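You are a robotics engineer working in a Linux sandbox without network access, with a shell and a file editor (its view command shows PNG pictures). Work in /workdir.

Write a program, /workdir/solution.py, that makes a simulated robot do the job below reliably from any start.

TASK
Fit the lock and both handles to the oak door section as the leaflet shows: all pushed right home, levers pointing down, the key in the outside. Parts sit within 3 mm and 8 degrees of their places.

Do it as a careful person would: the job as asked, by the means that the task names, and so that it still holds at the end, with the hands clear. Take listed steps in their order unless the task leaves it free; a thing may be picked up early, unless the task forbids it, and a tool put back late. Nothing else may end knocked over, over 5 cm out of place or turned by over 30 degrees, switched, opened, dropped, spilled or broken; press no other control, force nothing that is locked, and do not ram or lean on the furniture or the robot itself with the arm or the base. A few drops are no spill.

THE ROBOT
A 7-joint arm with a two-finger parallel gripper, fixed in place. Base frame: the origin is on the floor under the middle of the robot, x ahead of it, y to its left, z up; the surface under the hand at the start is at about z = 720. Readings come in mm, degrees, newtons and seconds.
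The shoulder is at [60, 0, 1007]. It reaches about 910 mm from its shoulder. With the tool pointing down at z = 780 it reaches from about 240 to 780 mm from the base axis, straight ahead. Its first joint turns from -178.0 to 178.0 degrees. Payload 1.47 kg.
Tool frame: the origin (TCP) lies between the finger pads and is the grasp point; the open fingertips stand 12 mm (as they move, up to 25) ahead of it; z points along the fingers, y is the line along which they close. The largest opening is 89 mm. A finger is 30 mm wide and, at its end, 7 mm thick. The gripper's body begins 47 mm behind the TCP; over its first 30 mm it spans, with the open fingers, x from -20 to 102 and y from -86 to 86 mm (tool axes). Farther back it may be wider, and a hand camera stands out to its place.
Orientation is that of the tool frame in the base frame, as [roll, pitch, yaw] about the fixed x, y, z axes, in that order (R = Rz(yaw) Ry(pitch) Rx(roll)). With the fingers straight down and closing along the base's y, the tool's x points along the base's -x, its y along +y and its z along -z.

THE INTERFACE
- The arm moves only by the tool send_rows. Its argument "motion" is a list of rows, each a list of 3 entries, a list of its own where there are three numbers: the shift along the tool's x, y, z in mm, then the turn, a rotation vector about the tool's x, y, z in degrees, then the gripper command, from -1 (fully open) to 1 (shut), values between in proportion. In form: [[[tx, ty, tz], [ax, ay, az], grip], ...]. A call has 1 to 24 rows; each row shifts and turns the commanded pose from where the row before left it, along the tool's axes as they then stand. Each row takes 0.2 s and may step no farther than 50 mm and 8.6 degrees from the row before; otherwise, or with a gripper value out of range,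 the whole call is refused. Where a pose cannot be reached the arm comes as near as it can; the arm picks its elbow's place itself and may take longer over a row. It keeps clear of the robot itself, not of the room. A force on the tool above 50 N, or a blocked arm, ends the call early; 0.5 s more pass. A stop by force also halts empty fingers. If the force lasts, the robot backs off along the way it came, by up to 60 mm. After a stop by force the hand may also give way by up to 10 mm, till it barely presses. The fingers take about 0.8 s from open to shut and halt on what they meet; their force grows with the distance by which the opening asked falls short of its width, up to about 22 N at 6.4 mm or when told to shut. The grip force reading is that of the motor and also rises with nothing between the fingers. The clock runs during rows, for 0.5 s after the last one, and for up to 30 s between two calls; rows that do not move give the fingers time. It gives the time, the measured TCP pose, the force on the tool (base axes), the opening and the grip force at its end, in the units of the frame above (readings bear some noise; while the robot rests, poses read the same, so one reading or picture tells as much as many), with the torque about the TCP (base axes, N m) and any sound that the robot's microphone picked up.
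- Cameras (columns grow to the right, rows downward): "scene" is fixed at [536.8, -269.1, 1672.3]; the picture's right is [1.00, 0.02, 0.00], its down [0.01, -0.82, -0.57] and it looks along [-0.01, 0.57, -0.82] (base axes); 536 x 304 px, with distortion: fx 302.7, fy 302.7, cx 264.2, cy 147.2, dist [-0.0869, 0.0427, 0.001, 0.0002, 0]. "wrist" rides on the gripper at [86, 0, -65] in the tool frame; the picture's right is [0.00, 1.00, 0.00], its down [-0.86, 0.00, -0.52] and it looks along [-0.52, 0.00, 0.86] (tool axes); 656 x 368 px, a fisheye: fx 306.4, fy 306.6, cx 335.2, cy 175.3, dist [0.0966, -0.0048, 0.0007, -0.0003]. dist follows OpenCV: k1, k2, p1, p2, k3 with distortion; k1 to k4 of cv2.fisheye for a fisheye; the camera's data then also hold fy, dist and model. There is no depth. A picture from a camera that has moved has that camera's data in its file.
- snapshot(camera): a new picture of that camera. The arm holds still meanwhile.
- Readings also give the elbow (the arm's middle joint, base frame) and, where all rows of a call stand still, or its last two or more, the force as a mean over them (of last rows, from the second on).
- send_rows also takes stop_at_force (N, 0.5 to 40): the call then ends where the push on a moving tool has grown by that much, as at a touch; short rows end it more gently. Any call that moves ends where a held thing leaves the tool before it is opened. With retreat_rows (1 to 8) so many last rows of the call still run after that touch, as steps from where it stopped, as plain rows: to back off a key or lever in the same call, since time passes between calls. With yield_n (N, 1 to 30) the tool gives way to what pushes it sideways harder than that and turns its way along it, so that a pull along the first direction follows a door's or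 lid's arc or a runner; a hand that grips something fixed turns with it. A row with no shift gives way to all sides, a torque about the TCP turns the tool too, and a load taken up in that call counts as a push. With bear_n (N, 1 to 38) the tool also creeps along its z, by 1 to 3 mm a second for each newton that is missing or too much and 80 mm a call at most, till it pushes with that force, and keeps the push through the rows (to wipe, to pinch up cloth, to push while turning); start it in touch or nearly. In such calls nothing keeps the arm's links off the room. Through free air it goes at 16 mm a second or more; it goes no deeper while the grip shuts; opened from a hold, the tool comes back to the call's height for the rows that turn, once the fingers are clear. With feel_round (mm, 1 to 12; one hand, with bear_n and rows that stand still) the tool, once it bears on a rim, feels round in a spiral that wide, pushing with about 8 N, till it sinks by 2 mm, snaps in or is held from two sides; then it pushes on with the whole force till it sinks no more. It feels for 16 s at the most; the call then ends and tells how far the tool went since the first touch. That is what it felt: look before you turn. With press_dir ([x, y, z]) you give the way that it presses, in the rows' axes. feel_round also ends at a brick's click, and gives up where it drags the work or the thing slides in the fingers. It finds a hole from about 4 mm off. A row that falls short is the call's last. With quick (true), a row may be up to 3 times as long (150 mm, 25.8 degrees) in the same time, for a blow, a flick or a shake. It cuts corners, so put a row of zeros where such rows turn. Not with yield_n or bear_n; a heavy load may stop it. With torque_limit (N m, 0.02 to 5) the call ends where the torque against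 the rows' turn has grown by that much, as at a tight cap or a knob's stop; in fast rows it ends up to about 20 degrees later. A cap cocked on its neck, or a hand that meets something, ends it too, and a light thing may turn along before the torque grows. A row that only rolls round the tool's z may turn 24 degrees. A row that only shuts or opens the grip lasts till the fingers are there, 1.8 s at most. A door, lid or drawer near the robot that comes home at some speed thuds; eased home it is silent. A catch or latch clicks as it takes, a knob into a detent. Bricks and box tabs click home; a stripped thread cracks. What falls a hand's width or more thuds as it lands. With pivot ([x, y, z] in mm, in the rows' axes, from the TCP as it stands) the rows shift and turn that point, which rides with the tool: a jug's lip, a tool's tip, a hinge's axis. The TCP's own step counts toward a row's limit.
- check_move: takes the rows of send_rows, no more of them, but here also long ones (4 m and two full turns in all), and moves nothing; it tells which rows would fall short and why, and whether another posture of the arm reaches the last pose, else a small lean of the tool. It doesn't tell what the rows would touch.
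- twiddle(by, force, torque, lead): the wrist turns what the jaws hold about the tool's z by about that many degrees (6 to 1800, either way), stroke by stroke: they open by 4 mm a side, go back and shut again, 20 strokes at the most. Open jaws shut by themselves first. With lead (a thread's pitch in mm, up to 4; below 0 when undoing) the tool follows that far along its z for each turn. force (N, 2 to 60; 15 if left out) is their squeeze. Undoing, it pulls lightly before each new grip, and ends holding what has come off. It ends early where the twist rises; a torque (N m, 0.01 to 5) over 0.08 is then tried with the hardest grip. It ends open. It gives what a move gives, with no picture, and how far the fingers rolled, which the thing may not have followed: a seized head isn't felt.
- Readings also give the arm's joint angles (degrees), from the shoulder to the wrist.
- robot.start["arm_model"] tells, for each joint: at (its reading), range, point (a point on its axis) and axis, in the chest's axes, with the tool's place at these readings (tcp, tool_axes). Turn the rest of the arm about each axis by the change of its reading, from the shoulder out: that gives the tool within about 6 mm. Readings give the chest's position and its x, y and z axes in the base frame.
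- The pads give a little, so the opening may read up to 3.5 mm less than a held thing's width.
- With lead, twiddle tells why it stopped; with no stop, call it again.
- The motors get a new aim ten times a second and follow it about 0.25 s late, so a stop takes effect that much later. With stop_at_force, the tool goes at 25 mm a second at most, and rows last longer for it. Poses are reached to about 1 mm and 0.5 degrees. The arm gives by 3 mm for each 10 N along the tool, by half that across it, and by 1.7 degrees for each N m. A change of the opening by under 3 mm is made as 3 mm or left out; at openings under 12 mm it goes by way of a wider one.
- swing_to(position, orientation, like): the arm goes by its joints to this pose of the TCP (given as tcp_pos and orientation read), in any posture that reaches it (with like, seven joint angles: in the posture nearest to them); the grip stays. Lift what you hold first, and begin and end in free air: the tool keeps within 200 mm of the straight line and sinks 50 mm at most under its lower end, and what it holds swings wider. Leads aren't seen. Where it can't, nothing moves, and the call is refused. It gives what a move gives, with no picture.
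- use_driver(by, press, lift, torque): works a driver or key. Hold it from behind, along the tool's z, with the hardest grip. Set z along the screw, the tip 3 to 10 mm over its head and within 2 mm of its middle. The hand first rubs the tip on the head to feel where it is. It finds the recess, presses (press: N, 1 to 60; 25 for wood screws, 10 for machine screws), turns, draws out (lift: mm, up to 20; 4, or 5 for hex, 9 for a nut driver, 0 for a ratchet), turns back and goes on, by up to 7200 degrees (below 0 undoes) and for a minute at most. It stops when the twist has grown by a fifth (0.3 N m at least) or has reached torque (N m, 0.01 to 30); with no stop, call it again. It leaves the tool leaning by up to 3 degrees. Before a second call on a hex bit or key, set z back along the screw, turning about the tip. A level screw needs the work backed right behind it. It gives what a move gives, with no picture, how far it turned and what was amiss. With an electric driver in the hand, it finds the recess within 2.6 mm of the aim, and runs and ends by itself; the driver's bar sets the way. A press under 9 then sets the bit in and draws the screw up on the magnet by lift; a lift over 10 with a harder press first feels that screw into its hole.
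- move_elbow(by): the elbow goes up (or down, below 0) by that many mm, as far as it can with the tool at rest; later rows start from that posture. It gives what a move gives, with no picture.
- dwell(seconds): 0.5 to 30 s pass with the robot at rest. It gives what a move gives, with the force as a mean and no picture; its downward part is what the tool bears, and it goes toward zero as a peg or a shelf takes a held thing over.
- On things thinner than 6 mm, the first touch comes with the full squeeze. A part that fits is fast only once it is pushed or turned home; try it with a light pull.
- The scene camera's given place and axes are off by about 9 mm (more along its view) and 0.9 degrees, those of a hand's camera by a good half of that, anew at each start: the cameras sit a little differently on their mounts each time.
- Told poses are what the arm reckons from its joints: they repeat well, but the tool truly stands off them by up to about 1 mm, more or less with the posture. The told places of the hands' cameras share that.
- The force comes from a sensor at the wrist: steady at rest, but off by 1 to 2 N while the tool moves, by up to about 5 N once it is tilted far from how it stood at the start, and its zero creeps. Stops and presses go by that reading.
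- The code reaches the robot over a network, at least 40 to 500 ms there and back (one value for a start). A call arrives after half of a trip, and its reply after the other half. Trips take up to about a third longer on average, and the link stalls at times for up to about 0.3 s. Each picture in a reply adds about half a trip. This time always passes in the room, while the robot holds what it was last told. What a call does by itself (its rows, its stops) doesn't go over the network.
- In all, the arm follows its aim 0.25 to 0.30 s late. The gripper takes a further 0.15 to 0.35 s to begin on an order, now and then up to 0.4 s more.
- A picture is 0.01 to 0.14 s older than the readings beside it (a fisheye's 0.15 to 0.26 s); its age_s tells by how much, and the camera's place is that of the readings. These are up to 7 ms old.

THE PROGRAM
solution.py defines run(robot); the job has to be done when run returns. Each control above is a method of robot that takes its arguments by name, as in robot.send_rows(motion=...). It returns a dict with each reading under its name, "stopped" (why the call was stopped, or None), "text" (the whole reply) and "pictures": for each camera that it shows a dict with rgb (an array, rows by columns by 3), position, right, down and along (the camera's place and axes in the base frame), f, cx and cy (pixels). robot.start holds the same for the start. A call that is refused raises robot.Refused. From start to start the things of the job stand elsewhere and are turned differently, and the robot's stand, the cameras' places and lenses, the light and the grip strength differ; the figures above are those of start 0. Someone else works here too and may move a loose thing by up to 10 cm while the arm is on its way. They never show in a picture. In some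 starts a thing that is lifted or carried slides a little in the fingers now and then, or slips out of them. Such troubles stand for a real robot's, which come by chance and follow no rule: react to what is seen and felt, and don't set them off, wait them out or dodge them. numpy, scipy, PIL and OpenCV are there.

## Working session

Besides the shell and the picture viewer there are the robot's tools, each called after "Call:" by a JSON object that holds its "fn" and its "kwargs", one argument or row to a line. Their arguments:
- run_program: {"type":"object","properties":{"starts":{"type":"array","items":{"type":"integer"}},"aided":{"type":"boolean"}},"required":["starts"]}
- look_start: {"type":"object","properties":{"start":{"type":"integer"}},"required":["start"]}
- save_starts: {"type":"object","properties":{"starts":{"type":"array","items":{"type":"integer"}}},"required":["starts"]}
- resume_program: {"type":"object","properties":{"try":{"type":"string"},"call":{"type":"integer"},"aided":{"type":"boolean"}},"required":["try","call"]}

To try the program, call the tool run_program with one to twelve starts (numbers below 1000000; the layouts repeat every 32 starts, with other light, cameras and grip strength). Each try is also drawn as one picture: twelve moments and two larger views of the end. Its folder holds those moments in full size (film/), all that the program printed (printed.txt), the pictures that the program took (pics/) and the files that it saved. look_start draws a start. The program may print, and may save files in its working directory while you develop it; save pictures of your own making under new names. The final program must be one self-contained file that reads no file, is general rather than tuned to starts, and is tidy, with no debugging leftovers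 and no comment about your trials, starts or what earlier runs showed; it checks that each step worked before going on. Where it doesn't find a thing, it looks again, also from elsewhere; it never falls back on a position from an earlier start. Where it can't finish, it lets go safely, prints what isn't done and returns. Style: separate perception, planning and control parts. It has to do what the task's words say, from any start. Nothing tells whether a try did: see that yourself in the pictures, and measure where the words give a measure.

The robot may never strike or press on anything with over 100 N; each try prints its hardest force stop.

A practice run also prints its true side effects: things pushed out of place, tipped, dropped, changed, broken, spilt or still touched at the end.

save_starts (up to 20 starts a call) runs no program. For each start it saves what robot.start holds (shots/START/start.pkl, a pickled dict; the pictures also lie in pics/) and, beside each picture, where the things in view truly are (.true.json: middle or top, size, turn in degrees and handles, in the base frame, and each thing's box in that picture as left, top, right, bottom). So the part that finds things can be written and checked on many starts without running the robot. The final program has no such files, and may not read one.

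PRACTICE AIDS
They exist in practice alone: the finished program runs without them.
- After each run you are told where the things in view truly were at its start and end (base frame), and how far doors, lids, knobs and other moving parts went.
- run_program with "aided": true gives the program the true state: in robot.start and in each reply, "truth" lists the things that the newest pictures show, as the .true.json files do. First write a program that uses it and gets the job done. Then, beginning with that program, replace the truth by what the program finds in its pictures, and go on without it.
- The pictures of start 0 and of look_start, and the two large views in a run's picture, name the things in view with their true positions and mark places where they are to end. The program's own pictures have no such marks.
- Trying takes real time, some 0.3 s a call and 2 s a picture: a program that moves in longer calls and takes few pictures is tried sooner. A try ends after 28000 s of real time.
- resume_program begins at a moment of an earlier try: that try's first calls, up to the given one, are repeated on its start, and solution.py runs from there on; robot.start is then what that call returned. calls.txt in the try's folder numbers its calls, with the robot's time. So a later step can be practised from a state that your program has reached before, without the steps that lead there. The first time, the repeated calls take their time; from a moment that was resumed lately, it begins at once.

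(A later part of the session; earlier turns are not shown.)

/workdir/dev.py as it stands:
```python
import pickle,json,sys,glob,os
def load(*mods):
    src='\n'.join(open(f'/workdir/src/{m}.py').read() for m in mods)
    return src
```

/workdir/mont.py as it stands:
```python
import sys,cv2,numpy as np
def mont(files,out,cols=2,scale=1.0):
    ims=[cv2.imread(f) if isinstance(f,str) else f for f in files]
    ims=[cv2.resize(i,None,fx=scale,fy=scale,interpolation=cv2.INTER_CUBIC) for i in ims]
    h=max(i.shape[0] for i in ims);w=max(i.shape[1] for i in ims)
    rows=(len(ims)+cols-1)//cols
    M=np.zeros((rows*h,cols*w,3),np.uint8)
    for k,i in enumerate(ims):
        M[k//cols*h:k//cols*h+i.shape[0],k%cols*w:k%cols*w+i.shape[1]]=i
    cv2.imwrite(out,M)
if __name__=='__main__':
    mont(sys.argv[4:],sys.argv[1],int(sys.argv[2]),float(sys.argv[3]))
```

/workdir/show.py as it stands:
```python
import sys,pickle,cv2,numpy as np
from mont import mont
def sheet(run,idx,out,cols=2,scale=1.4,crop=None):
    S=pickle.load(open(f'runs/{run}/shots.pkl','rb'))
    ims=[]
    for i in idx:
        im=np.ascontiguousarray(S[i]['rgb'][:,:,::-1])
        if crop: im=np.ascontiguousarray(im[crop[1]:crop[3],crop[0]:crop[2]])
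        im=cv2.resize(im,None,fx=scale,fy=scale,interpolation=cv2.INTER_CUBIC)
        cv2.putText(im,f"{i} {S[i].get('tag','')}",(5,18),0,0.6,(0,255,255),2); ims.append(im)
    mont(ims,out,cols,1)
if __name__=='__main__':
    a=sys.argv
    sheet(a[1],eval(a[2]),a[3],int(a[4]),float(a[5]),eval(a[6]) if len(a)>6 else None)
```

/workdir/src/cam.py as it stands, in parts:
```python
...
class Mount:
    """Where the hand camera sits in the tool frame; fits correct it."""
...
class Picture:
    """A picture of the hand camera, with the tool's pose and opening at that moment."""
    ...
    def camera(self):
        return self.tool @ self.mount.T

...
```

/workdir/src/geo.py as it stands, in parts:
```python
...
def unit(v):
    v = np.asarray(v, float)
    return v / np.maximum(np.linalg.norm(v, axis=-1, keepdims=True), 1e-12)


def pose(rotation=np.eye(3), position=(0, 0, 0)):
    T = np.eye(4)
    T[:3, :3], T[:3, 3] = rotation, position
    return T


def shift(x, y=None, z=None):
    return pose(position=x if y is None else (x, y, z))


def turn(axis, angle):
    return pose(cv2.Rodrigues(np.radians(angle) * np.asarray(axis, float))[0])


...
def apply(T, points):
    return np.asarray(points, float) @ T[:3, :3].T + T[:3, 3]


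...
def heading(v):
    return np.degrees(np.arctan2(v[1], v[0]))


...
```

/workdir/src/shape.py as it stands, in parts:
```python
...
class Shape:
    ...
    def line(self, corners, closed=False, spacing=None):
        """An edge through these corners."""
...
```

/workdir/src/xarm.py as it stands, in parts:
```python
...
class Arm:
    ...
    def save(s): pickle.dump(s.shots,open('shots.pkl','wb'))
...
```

Call:
{"fn": "run_program", "kwargs": {
  "starts": [0]
}}

```text
start 0: the program ran to its end; ended at 122 s after 88 calls; force stops 0; side effects: none; picture: runs/006_start0/film.png
truly, at the start (base frame, mm): sash lock middle [322.0, 627.0, 772.0], turned -58.0 degrees; square spindle middle [792.0, 146.0, 747.0], turned -42.0 degrees; lock cylinder middle [750.0, 84.0, 751.0], turned -42.0 degrees; lever rose middle [389.0, 368.0, 745.0], turned -162.0 degrees; keyhole plate middle [364.0, 541.0, 754.0], turned -58.0 degrees; steel lever middle [226.0, 367.0, 730.0], turned 128.0 degrees; lever rose middle [510.0, 235.0, 745.0], turned 64.0 degrees; keyhole plate middle [673.0, 125.0, 754.0], turned -42.0 degrees; steel lever middle [459.0, 165.0, 729.0], turned -4.0 degrees; door key middle [691.0, 36.0, 747.0], turned -42.0 degrees; lock board middle [323.0, 568.0, 752.0], turned -58.0 degrees
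truly, at the end (base frame, mm): sash lock middle [322.0, 627.0, 772.0], turned -58.0 degrees; square spindle middle [792.0, 146.0, 747.0], turned -42.0 degrees; lock cylinder middle [750.0, 84.0, 751.0], turned -42.0 degrees; keyhole plate middle [364.0, 541.0, 754.0], turned -58.0 degrees; lever rose middle [510.0, 235.0, 745.0], turned 64.0 degrees; keyhole plate middle [673.0, 125.0, 754.0], turned -42.0 degrees; steel lever middle [459.0, 165.0, 729.0], turned -4.0 degrees; door key middle [691.0, 36.0, 747.0], turned -42.0 degrees
] [ 0.3 -0.1 -0.1]
    22.3 [-0.1   0.55  0.    0.    0.    0.  ] [0.1 0.1 0. ]
    23.4 [-0.2   0.55  0.    0.    0.    0.  ] [0.1 0.1 0. ] [ 85.92   0.15 -64.3 ]
[0, 30, 0] 24.6 [0.15 0.3  0.4  0.   0.   0.  ] [ 0.   0.3 -0.1]
    25.8 [ 0.55 -0.2   0.1  -0.1  -0.   -0.  ] [ 0.2 -0.1  0. ]
    27.0 [ 0.55 -0.2   0.1  -0.1  -0.   -0.  ] [ 0.2  0.  -0.1] [ 8.593e+01  6.000e-02 -6.430e+01]
[0, 0, -30] 28.1 [-0.09 -0.15 -0.1   0.1   0.    0.  ] [ 0.1  0.2 -0.1]
    29.4 [-0.09 -0.15 -0.1   0.    0.    0.  ] [ 0.2  0.  -0.1]
    30.5 [-0.09 -0.15 -0.1   0.    0.    0.  ] [ 0.2  0.  -0.1] [ 86.22   0.36 -64.2 ]
[1, 0, 0] 31.7 [0.2 0.1 0.2 0.  0.  0. ] [ 0.2  0.  -0.1]
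    32.9 [0.1 0.1 0.2 0.  0.  0. ] [-0.1  0.1 -0.1]
    34.0 [0.1 0.1 0.2 0.  0.  0. ] [ 0.   0.  -0.1] [ 86.13   0.16 -64.3 ]
[0.5, 0, 0] 35.2 [-0.5  0.   0.   0.   0.   0. ] [ 0.   0.1 -0.1]
    36.4 [-0.5  0.   0.   0.   0.   0. ] [-0.1  0.1 -0.1]
    37.5 [-0.5  0.   0.   0.   0.   0. ] [-0.2  0.  -0.1] [ 86.13   0.16 -64.3 ]
[0, 0.5, 0] 38.7 [ 0.  -0.5  0.   0.   0.   0. ] [-0.2  0.   0. ]
    39.9 [ 0.  -0.5  0.   0.   0.   0. ] [-0.1  0.  -0.2]
    41.1 [ 0.  -0.5  0.   0.   0.   0. ] [-0.1  0.1 -0.1] [ 86.13   0.16 -64.3 ]
[-60, -30, 30] 42.5 [ 0.05  0.94 -0.86 -0.    0.1   0.  ] [0.1 0.  0.3]
    43.7 [ 0.15  1.24 -0.46  0.1   0.    0.  ] [-0.1 -0.2 -0.1]
    44.8 [ 0.15  1.24 -0.46  0.    0.    0.  ] [ 0.  -0.2 -0.1] [ 8.592e+01  6.000e-02 -6.420e+01]
go [200. 200. 850.] [1.  0.4] [ 46. -38.  10. 170.   9.  48.  93.] [ 55. -37.  -0. 170.  -0.  47. 100.]
no ik [551. 659. 813.]
grip -1 88.8 0.0
88.8 0.1
grip -0.6 70.8 0.1
70.8 0.0
grip -0.3 58.0 0.1
58.0 0.0
grip 0 44.8 0.0
44.8 0.1
grip 0.3 30.8 0.0
30.8 0.0
grip 0.6 18.0 0.1
18.0 0.1
grip 0.8 9.5 0.1
9.5 0.0
grip 1 0.0 17.3
0.0 17.2
grip -1 88.8 0.0
88.8 0.1
grip -1 88.8 0.0
go [ 610. -100. 1430.] [0.8 0.2] [ 22. -19. -23. 108.  38.  -0.  80.] [ -6. -17.  -0. 104.  64.   7.  61.]
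go [ 610. -100. 1430.] [1.  0.4] [ 33. -22. -36. 110.   2.  -2.  20.] [ -6. -17.  -0. 104.  64.   7. -29.]
go [ 610. -100. 1430.] [0.8 0.2] [ 47. -27. -50. 107. -40.   1. -35.] [  -6.  -17.   -0.  104.   64.    7. -119.]
grip 0.5 22.0 0.0
go [ 610. -100. 1430.] [0.7 0.1] [ 24. -20. -24. 108.  35.  -1.  82.] [ -6. -17.  -0. 104.  64.   7.  61.]
go [ 610. -100. 1430.] [0.4 0.2] [ 35. -22. -37. 111.  -2.  -2.  23.] [ -6. -17.  -0. 104.  64.   7. -29.]
go [ 610. -100. 1430.] [0.3 0.3] [ 46. -26. -49. 108. -39.   0. -36.] [  -6.  -17.   -0.  104.   64.    7. -119.]
```

```bash
cd /workdir; head -48 runs/006_start0/printed.txt | cut -c1-170; python3 -c "
import pickle
S=pickle.load(open('runs/006_start0/shots.pkl','rb'));print([(i,s['tag'],s['width']) for i,s in enumerate(S)][9:])"
```

```text
go [ 450.    0. 1000.] [1.5 0.2] [ 18. -17. -16. 128.  -5.  68.  94.] [ -0. -16.   0. 128.  -0.  68.  90.]
clock: 15.0
tcp_pos: [451.3, 0.4, 999.4]
orientation: [180.0, -0.2, -90.0]
wrist_force: [0.2, 0.0, 0.1]
ft_torque: [0.0, 0.03, -0.01]
width: 88.8
finger_force: 0.0
joint angles: [17.5, -16.8, -15.6, 128.1, -5.1, 68.2, 94.4]
elbow: [29.1, -24.0, 1302.0]
joints allow a turn about the tool's z of: [80.0, -320.0]
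chest position: [-0.1, 0.1, 1006.7]
chest axes: [[1.0, 0.0, 0.0], [0.0, 1.0, 0.0], [0.0, 0.0, 1.0]]
16.2 [-0.6 -1.3  0.6  0.   0.2 -0.1] [ 17.6 -16.8 -15.6 128.1  -5.1  68.2  94.4] [ 0.1 -0.1  0. ]
17.3 [-0.6 -1.3  0.6  0.   0.2 -0.1] [ 17.6 -16.8 -15.6 128.1  -5.1  68.2  94.4] [0.2 0.  0. ]
18.5 [-0.6 -1.3  0.6  0.   0.2 -0.1] [ 17.6 -16.8 -15.6 128.1  -5.1  68.2  94.4] [0.  0.2 0.1]
19.6 [-0.6 -1.3  0.6  0.   0.2 -0.1] [ 17.6 -16.8 -15.6 128.1  -5.1  68.2  94.4] [0.2 0.1 0.1]
[ 8.593e+01 -5.000e-02 -6.450e+01 -2.439e+01 -2.429e+01  8.760e+01]
[ 8.593e+01 -5.000e-02 -6.450e+01 -2.439e+01 -2.429e+01  8.760e+01]
[30, 0, 0] 21.1 [-0.    0.55  0.1  -0.1  -0.   -0.  ] [ 0.3 -0.1 -0.1]
    22.3 [-0.1   0.55  0.    0.    0.    0.  ] [0.1 0.1 0. ]
    23.4 [-0.2   0.55  0.    0.    0.    0.  ] [0.1 0.1 0. ] [ 85.92   0.15 -64.3 ]
[0, 30, 0] 24.6 [0.15 0.3  0.4  0.   0.   0.  ] [ 0.   0.3 -0.1]
    25.8 [ 0.55 -0.2   0.1  -0.1  -0.   -0.  ] [ 0.2 -0.1  0. ]
    27.0 [ 0.55 -0.2   0.1  -0.1  -0.   -0.  ] [ 0.2  0.  -0.1] [ 8.593e+01  6.000e-02 -6.430e+01]
[0, 0, -30] 28.1 [-0.09 -0.15 -0.1   0.1   0.    0.  ] [ 0.1  0.2 -0.1]
    29.4 [-0.09 -0.15 -0.1   0.    0.    0.  ] [ 0.2  0.  -0.1]
    30.5 [-0.09 -0.15 -0.1   0.    0.    0.  ] [ 0.2  0.  -0.1] [ 86.22   0.36 -64.2 ]
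[1, 0, 0] 31.7 [0.2 0.1 0.2 0.  0.  0. ] [ 0.2  0.  -0.1]
    32.9 [0.1 0.1 0.2 0.  0.  0. ] [-0.1  0.1 -0.1]
    34.0 [0.1 0.1 0.2 0.  0.  0. ] [ 0.   0.  -0.1] [ 86.13   0.16 -64.3 ]
[0.5, 0, 0] 35.2 [-0.5  0.   0.   0.   0.   0. ] [ 0.   0.1 -0.1]
    36.4 [-0.5  0.   0.   0.   0.   0. ] [-0.1  0.1 -0.1]
    37.5 [-0.5  0.   0.   0.   0.   0. ] [-0.2  0.  -0.1] [ 86.13   0.16 -64.3 ]
[0, 0.5, 0] 38.7 [ 0.  -0.5  0.   0.   0.   0. ] [-0.2  0.   0. ]
    39.9 [ 0.  -0.5  0.   0.   0.   0. ] [-0.1  0.  -0.2]
    41.1 [ 0.  -0.5  0.   0.   0.   0. ] [-0.1  0.1 -0.1] [ 86.13   0.16 -64.3 ]
[-60, -30, 30] 42.5 [ 0.05  0.94 -0.86 -0.    0.1   0.  ] [0.1 0.  0.3]
    43.7 [ 0.15  1.24 -0.46  0.1   0.    0.  ] [-0.1 -0.2 -0.1]
    44.8 [ 0.15  1.24 -0.46  0.    0.    0.  ] [ 0.  -0.2 -0.1] [ 8.592e+01  6.000e-02 -6.420e+01]
go [200. 200. 850.] [1.  0.4] [ 46. -38.  10. 170.   9.  48.  93.] [ 55. -37.  -0. 170.  -0.  47. 100.]
no ik [551. 659. 813.]
grip -1 88.8 0.0
88.8 0.1
grip -0.6 70.8 0.1
70.8 0.0
grip -0.3 58.0 0.1
58.0 0.0
[(9, 'finger', 88.8), (10, 'finger', 70.8), (11, 'finger', 58.0), (12, 'finger', 44.8), (13, 'finger', 30.8), (14, 'finger', 18.0), (15, 'finger', 9.5), (16, 'finger', 0.0), (17, 'finger', 88.8), (18, 'scene', 88.8), (19, 'scene', 88.8), (20, 'scene', 88.8), (21, 'scene', 22.0), (22, 'scene', 22.0), (23, 'scene', 22.0)]
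```

```bash
cd /workdir; python3 show.py 006_start0 "[18,19,20,21,22,23]" v/a.png 3 1.15; python3 show.py 006_start0 "[9,11,13,14,15,16]" v/b.png 3 1.2 "(80,120,600,368)"; python3 mont.py v/c.png 1 1 v/a.png v/b.png
```

```text
(no output)
```

View /workdir/v/c.png

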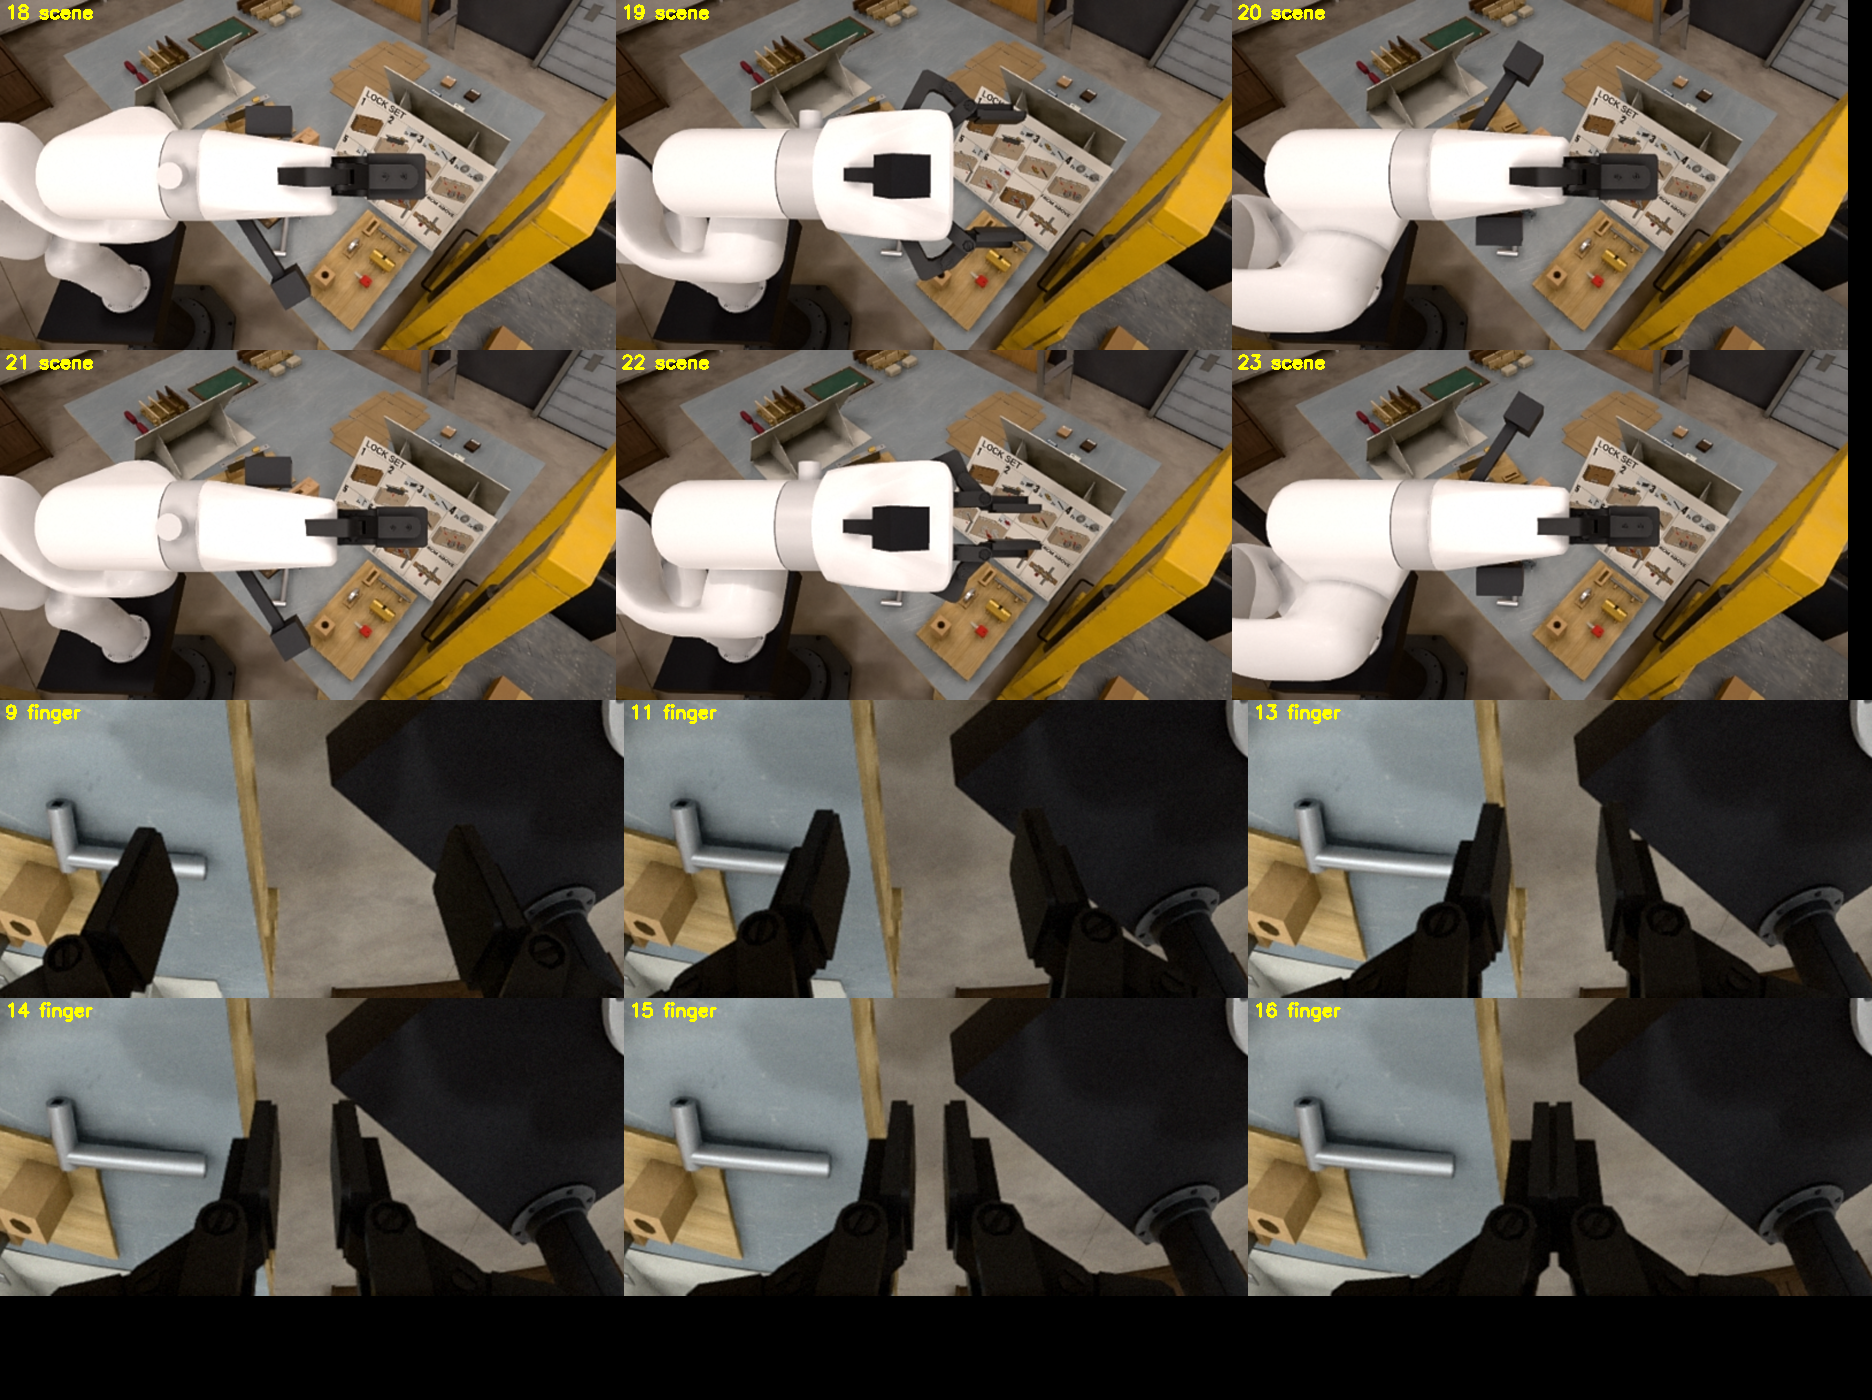

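```bash
cd /workdir; cat > rect.py <<'E'
from dev import *
exec(load('geo','shape','cam'))
from mont import mont
def sproj(c,P):
    R=np.c_[c['right'],c['down'],c['along']]; L=(P-c['position'])@R
    n=L[...,:2]/L[...,2:]; r2=(n**2).sum(-1,keepdims=True); k1,k2,p1,p2,k3=c['dist']
    x,y=n[...,:1],n[...,1:]
    n=n*(1+k1*r2+k2*r2**2)+np.concatenate([2*p1*x*y+p2*(r2+2*x*x),p1*(r2+2*y*y)+2*p2*x*y],-1)
    return n*[c['f'],c['fy']]+[c['cx'],c['cy']]
def rectify(proj,rgb,T,a,b,res=3,grid=20,gamma=1.0):
    A,B=np.meshgrid(np.arange(a[0],a[1],1/res),np.arange(b[0],b[1],1/res))
    uv=proj(apply(T,np.stack([A,B,0*A],-1))).astype(np.float32)
    im=cv2.remap(np.ascontiguousarray(rgb[:,:,::-1]),uv[...,0],uv[...,1],cv2.INTER_CUBIC)
    im=(255*(im/255)**gamma).astype(np.uint8)
    ov=im.copy()
    for v in range(int(np.ceil(a[0]/grid))*grid,int(a[1]),grid):
        x=int((v-a[0])*res); cv2.line(ov,(x,0),(x,im.shape[0]),(0,255,0),1); cv2.putText(im,str(v),(x+1,11),0,0.38,(0,0,255),1)
    for v in range(int(np.ceil(b[0]/grid))*grid,int(b[1]),grid):
        y=int((v-b[0])*res); cv2.line(ov,(0,y),(im.shape[1],y),(0,255,0),1); cv2.putText(im,str(v),(1,y-1),0,0.38,(0,0,255),1)
    return cv2.addWeighted(im,0.75,ov,0.25,0)
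E
cat > t3.py <<'E'
from rect import *
S=pickle.load(open('runs/006_start0/shots.pkl','rb'))
ims=[]
for i,pl in ((19,pose(np.c_[Z,Y,-X])),(22,pose(np.c_[Z,Y,-X])),(18,pose(np.c_[Z,X,Y])),(20,pose(np.c_[Z,X,Y]))):
    c=S[i]; ims.append(rectify(lambda P:sproj(c,P),c['rgb'],c['T']@pl,(-310,50),(-115,115),res=2.3,gamma=0.7))
mont(ims,'v/a.png',2)
E
python3 t3.py
```

```text
(no output)
```

View /workdir/v/a.png

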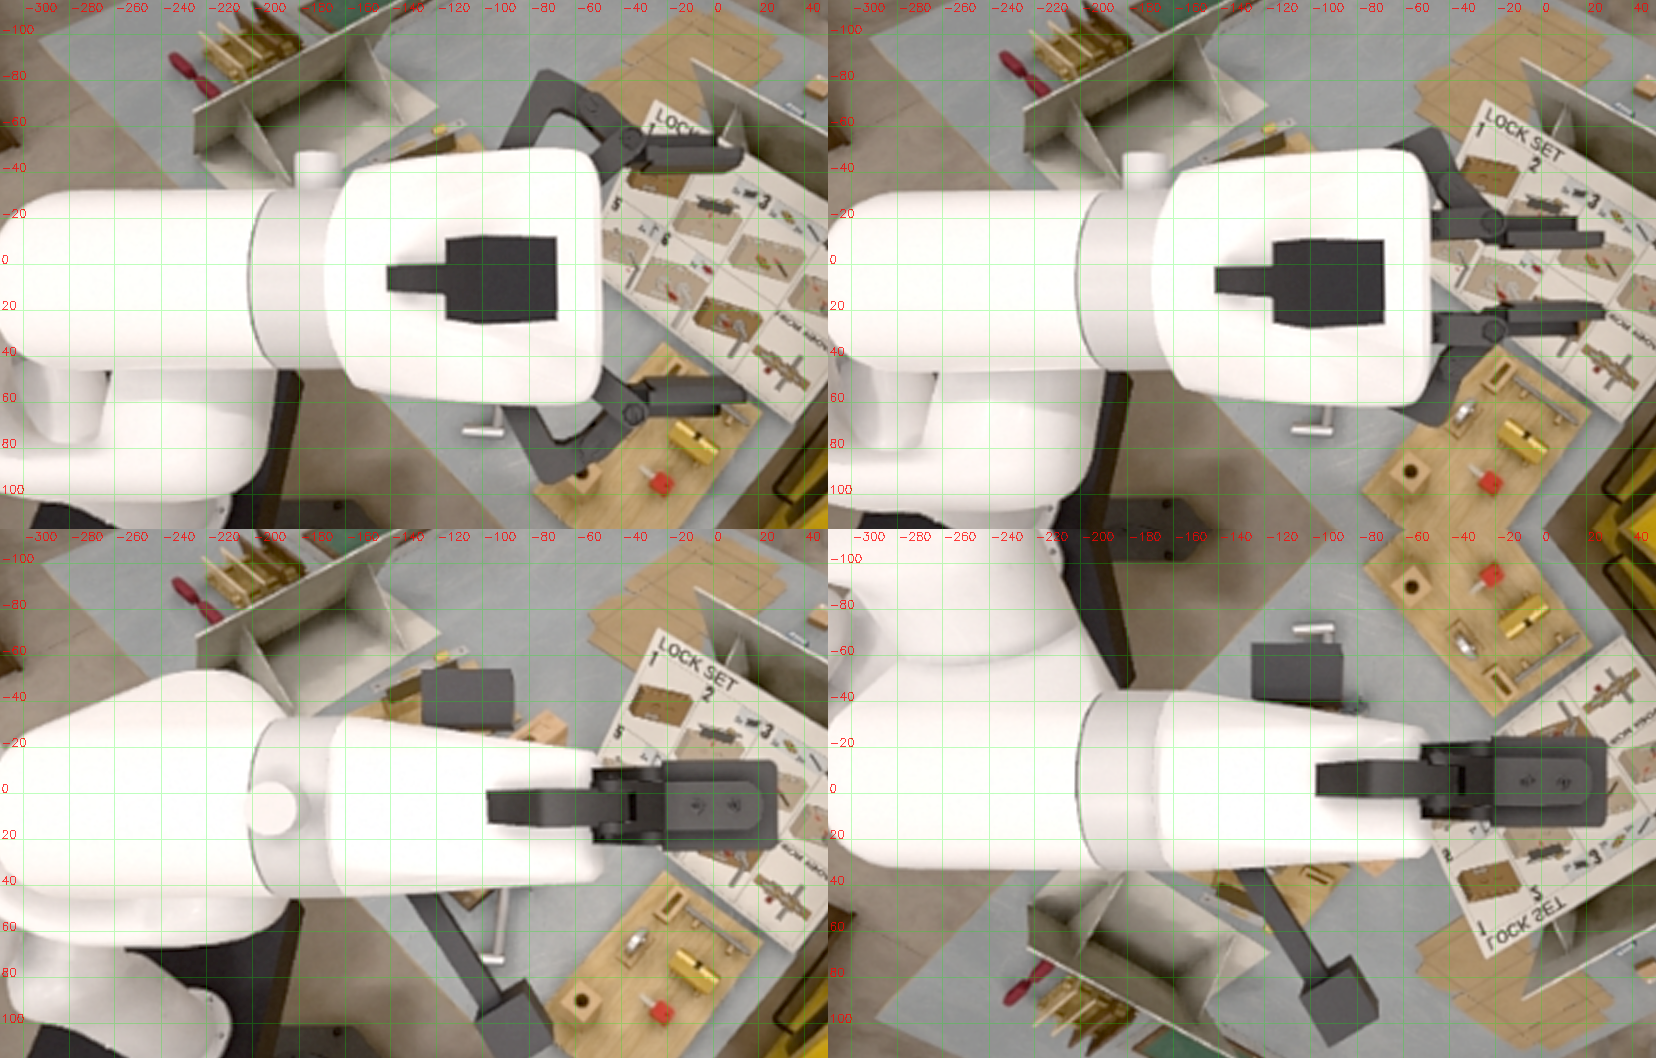

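```bash
cd /workdir; cat > t3.py <<'E'
from rect import *
S=pickle.load(open('runs/005_start0/shots.pkl','rb'))
mount=Mount(np.load('mount0.npy'));P=[Picture(s,s['T'],s['width'],mount) for s in S]
def ray(p,uv):
    K_=np.array([[p.focal[0],0,p.centre[0]],[0,p.focal[1],p.centre[1]],[0,0,1]])
    n=cv2.fisheye.undistortPoints(np.array([[uv]],float),K_,p.distortion)[0,0]
    return p.camera[:3,:3]@unit([*n,1])
def tri(*obs):
    A=np.zeros((3,3));b=np.zeros(3)
    for i,uv in obs:
        r=ray(P[i],uv);M=np.eye(3)-np.outer(r,r);A+=M;b+=M@P[i].camera[:3,3]
    return np.linalg.solve(A,b)
f=1.3
a=tri((0,(224/f,123/f)),(2,((1061-853)/f,249/f)),(3,(218/f,(744-478)/f)),(4,((1043-853)/f,(807-478)/f)))
b=tri((0,(633/f,120/f)),(2,((1500-853)/f,250/f)),(3,(642/f,(743-478)/f)),(4,((1655-853)/f,(793-478)/f)))
print(a,b,np.linalg.norm(a-b),heading(a-b))
D=pose(position=(a+b)/2)@turn(Z,heading(a-b))@shift(0,22,0); np.save('door0.npy',D); print(D[:3,3])
ims=[rectify(P[0].project,P[0].rgb,D,(-140,140),(-40,40),res=3,grid=10),
 rectify(P[18].project,P[18].rgb,D,(-140,140),(-40,40),res=3,grid=10),
 rectify(P[3].project,P[3].rgb,D@shift(0,-22,0)@pose(np.c_[X,Z,-Y]),(-140,140),(-190,10),res=3,grid=10,gamma=0.7),
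 rectify(P[17].project,P[17].rgb,D@shift(-120,0,0)@pose(np.c_[Y,Z,X]),(-140,140),(-190,10),res=3,grid=10,gamma=0.7),
 rectify(P[0].project,P[0].rgb,D@shift(0,0,-172),(-140,140),(-80,80),res=3,grid=10,gamma=0.7),
 rectify(P[2].project,P[2].rgb,D@shift(0,0,-172),(-140,140),(-80,80),res=3,grid=10,gamma=0.7)]
cv2.imwrite('v/a.png',np.vstack([np.hstack(ims[k:k+2]) for k in (0,2,4)]))
E
python3 t3.py
```

```text
[577.22384994 397.59267791 908.93623845] [408.01725603 227.94462239 910.17023072] 239.60980135301526 45.074645198252405
[477.04395013 328.30471926 909.55323458]
```

View /workdir/v/a.png

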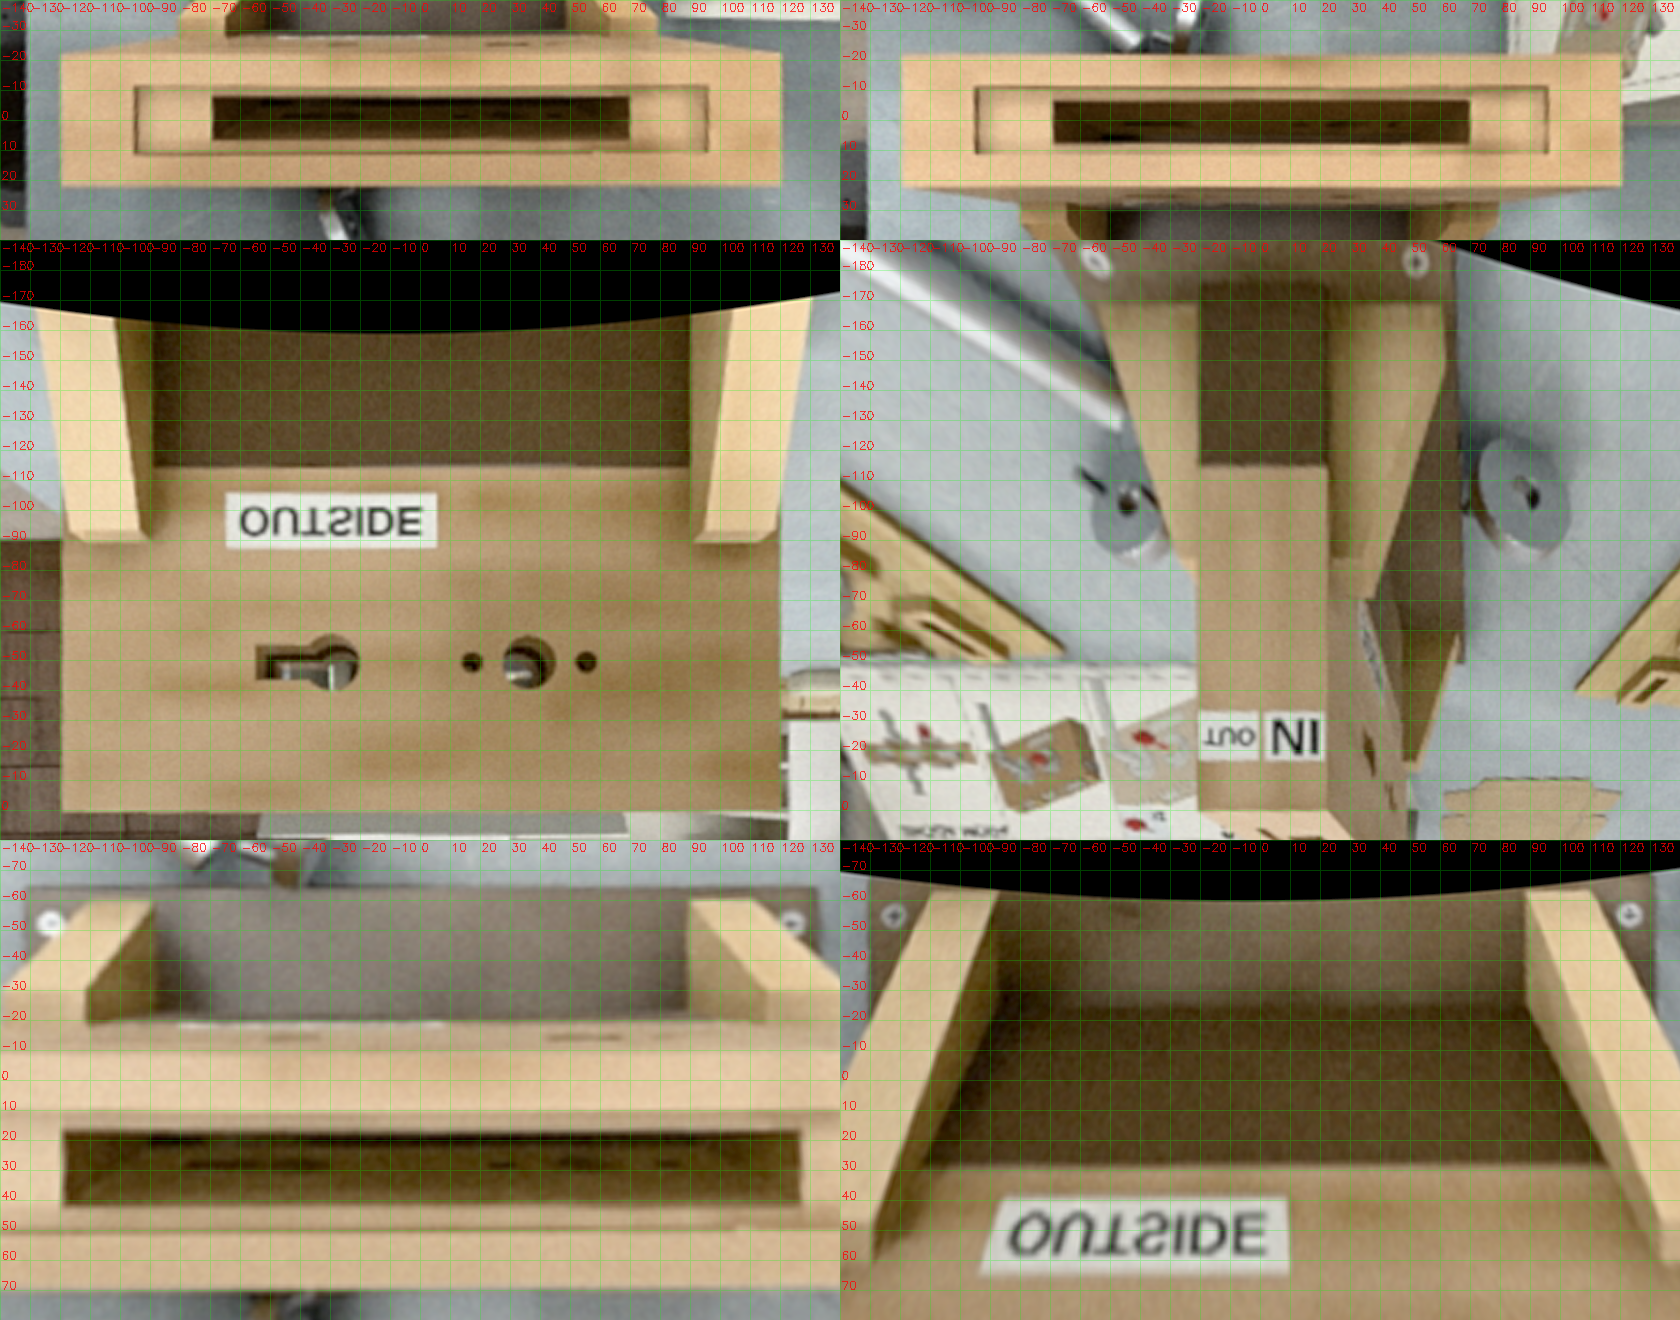

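```bash
cd /workdir; cat > t3.py <<'E'
from rect import *
S=pickle.load(open('runs/005_start0/shots.pkl','rb'))
mount=Mount(np.load('mount0.npy'));P=[Picture(s,s['T'],s['width'],mount) for s in S]
L=pose(position=(323,568,729))@turn(Z,-58)
C=pose(position=(750,84,729))@turn(Z,-42)@shift(-40,-40,0)
R=lambda i,T,a,b,res=3,**k:rectify(P[i].project,P[i].rgb,T,a,b,res=res,grid=10,**k)
ims=[R(24,L@shift(0,0,14),(-100,100),(-160,160),2.6),R(26,L@shift(0,0,56),(-100,100),(-160,160),2.6),R(13,C@shift(0,0,14),(-100,100),(-160,160),2.6)]
top=np.hstack(ims)
yz=pose(np.c_[Y,Z,X])
ims=[R(24,L@shift(0,0,74)@turn(Z,90),(-75,135),(25,75),3.7),R(25,L@shift(-43,0,0)@yz,(-75,135),(-5,95),3.7,gamma=0.7)]
a=np.vstack(ims)
ims=[R(7,C@shift(0,0,22),(-5,65),(-55,-15),5.5),R(9,C@shift(0,0,26),(0,70),(15,65),5.5)]
b=np.vstack(ims)
ims=[R(11,C@shift(7,0,0)@yz,(10,70),(0,45),6),R(12,C@shift(-50,0,0)@yz,(-10,50),(0,55),6)]
c=np.vstack(ims)
H=max(x.shape[0] for x in (a,b,c)); bot=np.hstack([np.pad(x,((0,H-x.shape[0]),(0,0),(0,0))) for x in (a,b,c)])
W=max(top.shape[1],bot.shape[1])
cv2.imwrite('v/a.png',np.vstack([np.pad(x,((0,0),(0,W-x.shape[1]),(0,0))) for x in (top,bot)]))
E
python3 t3.py
```

```text
(no output)
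```

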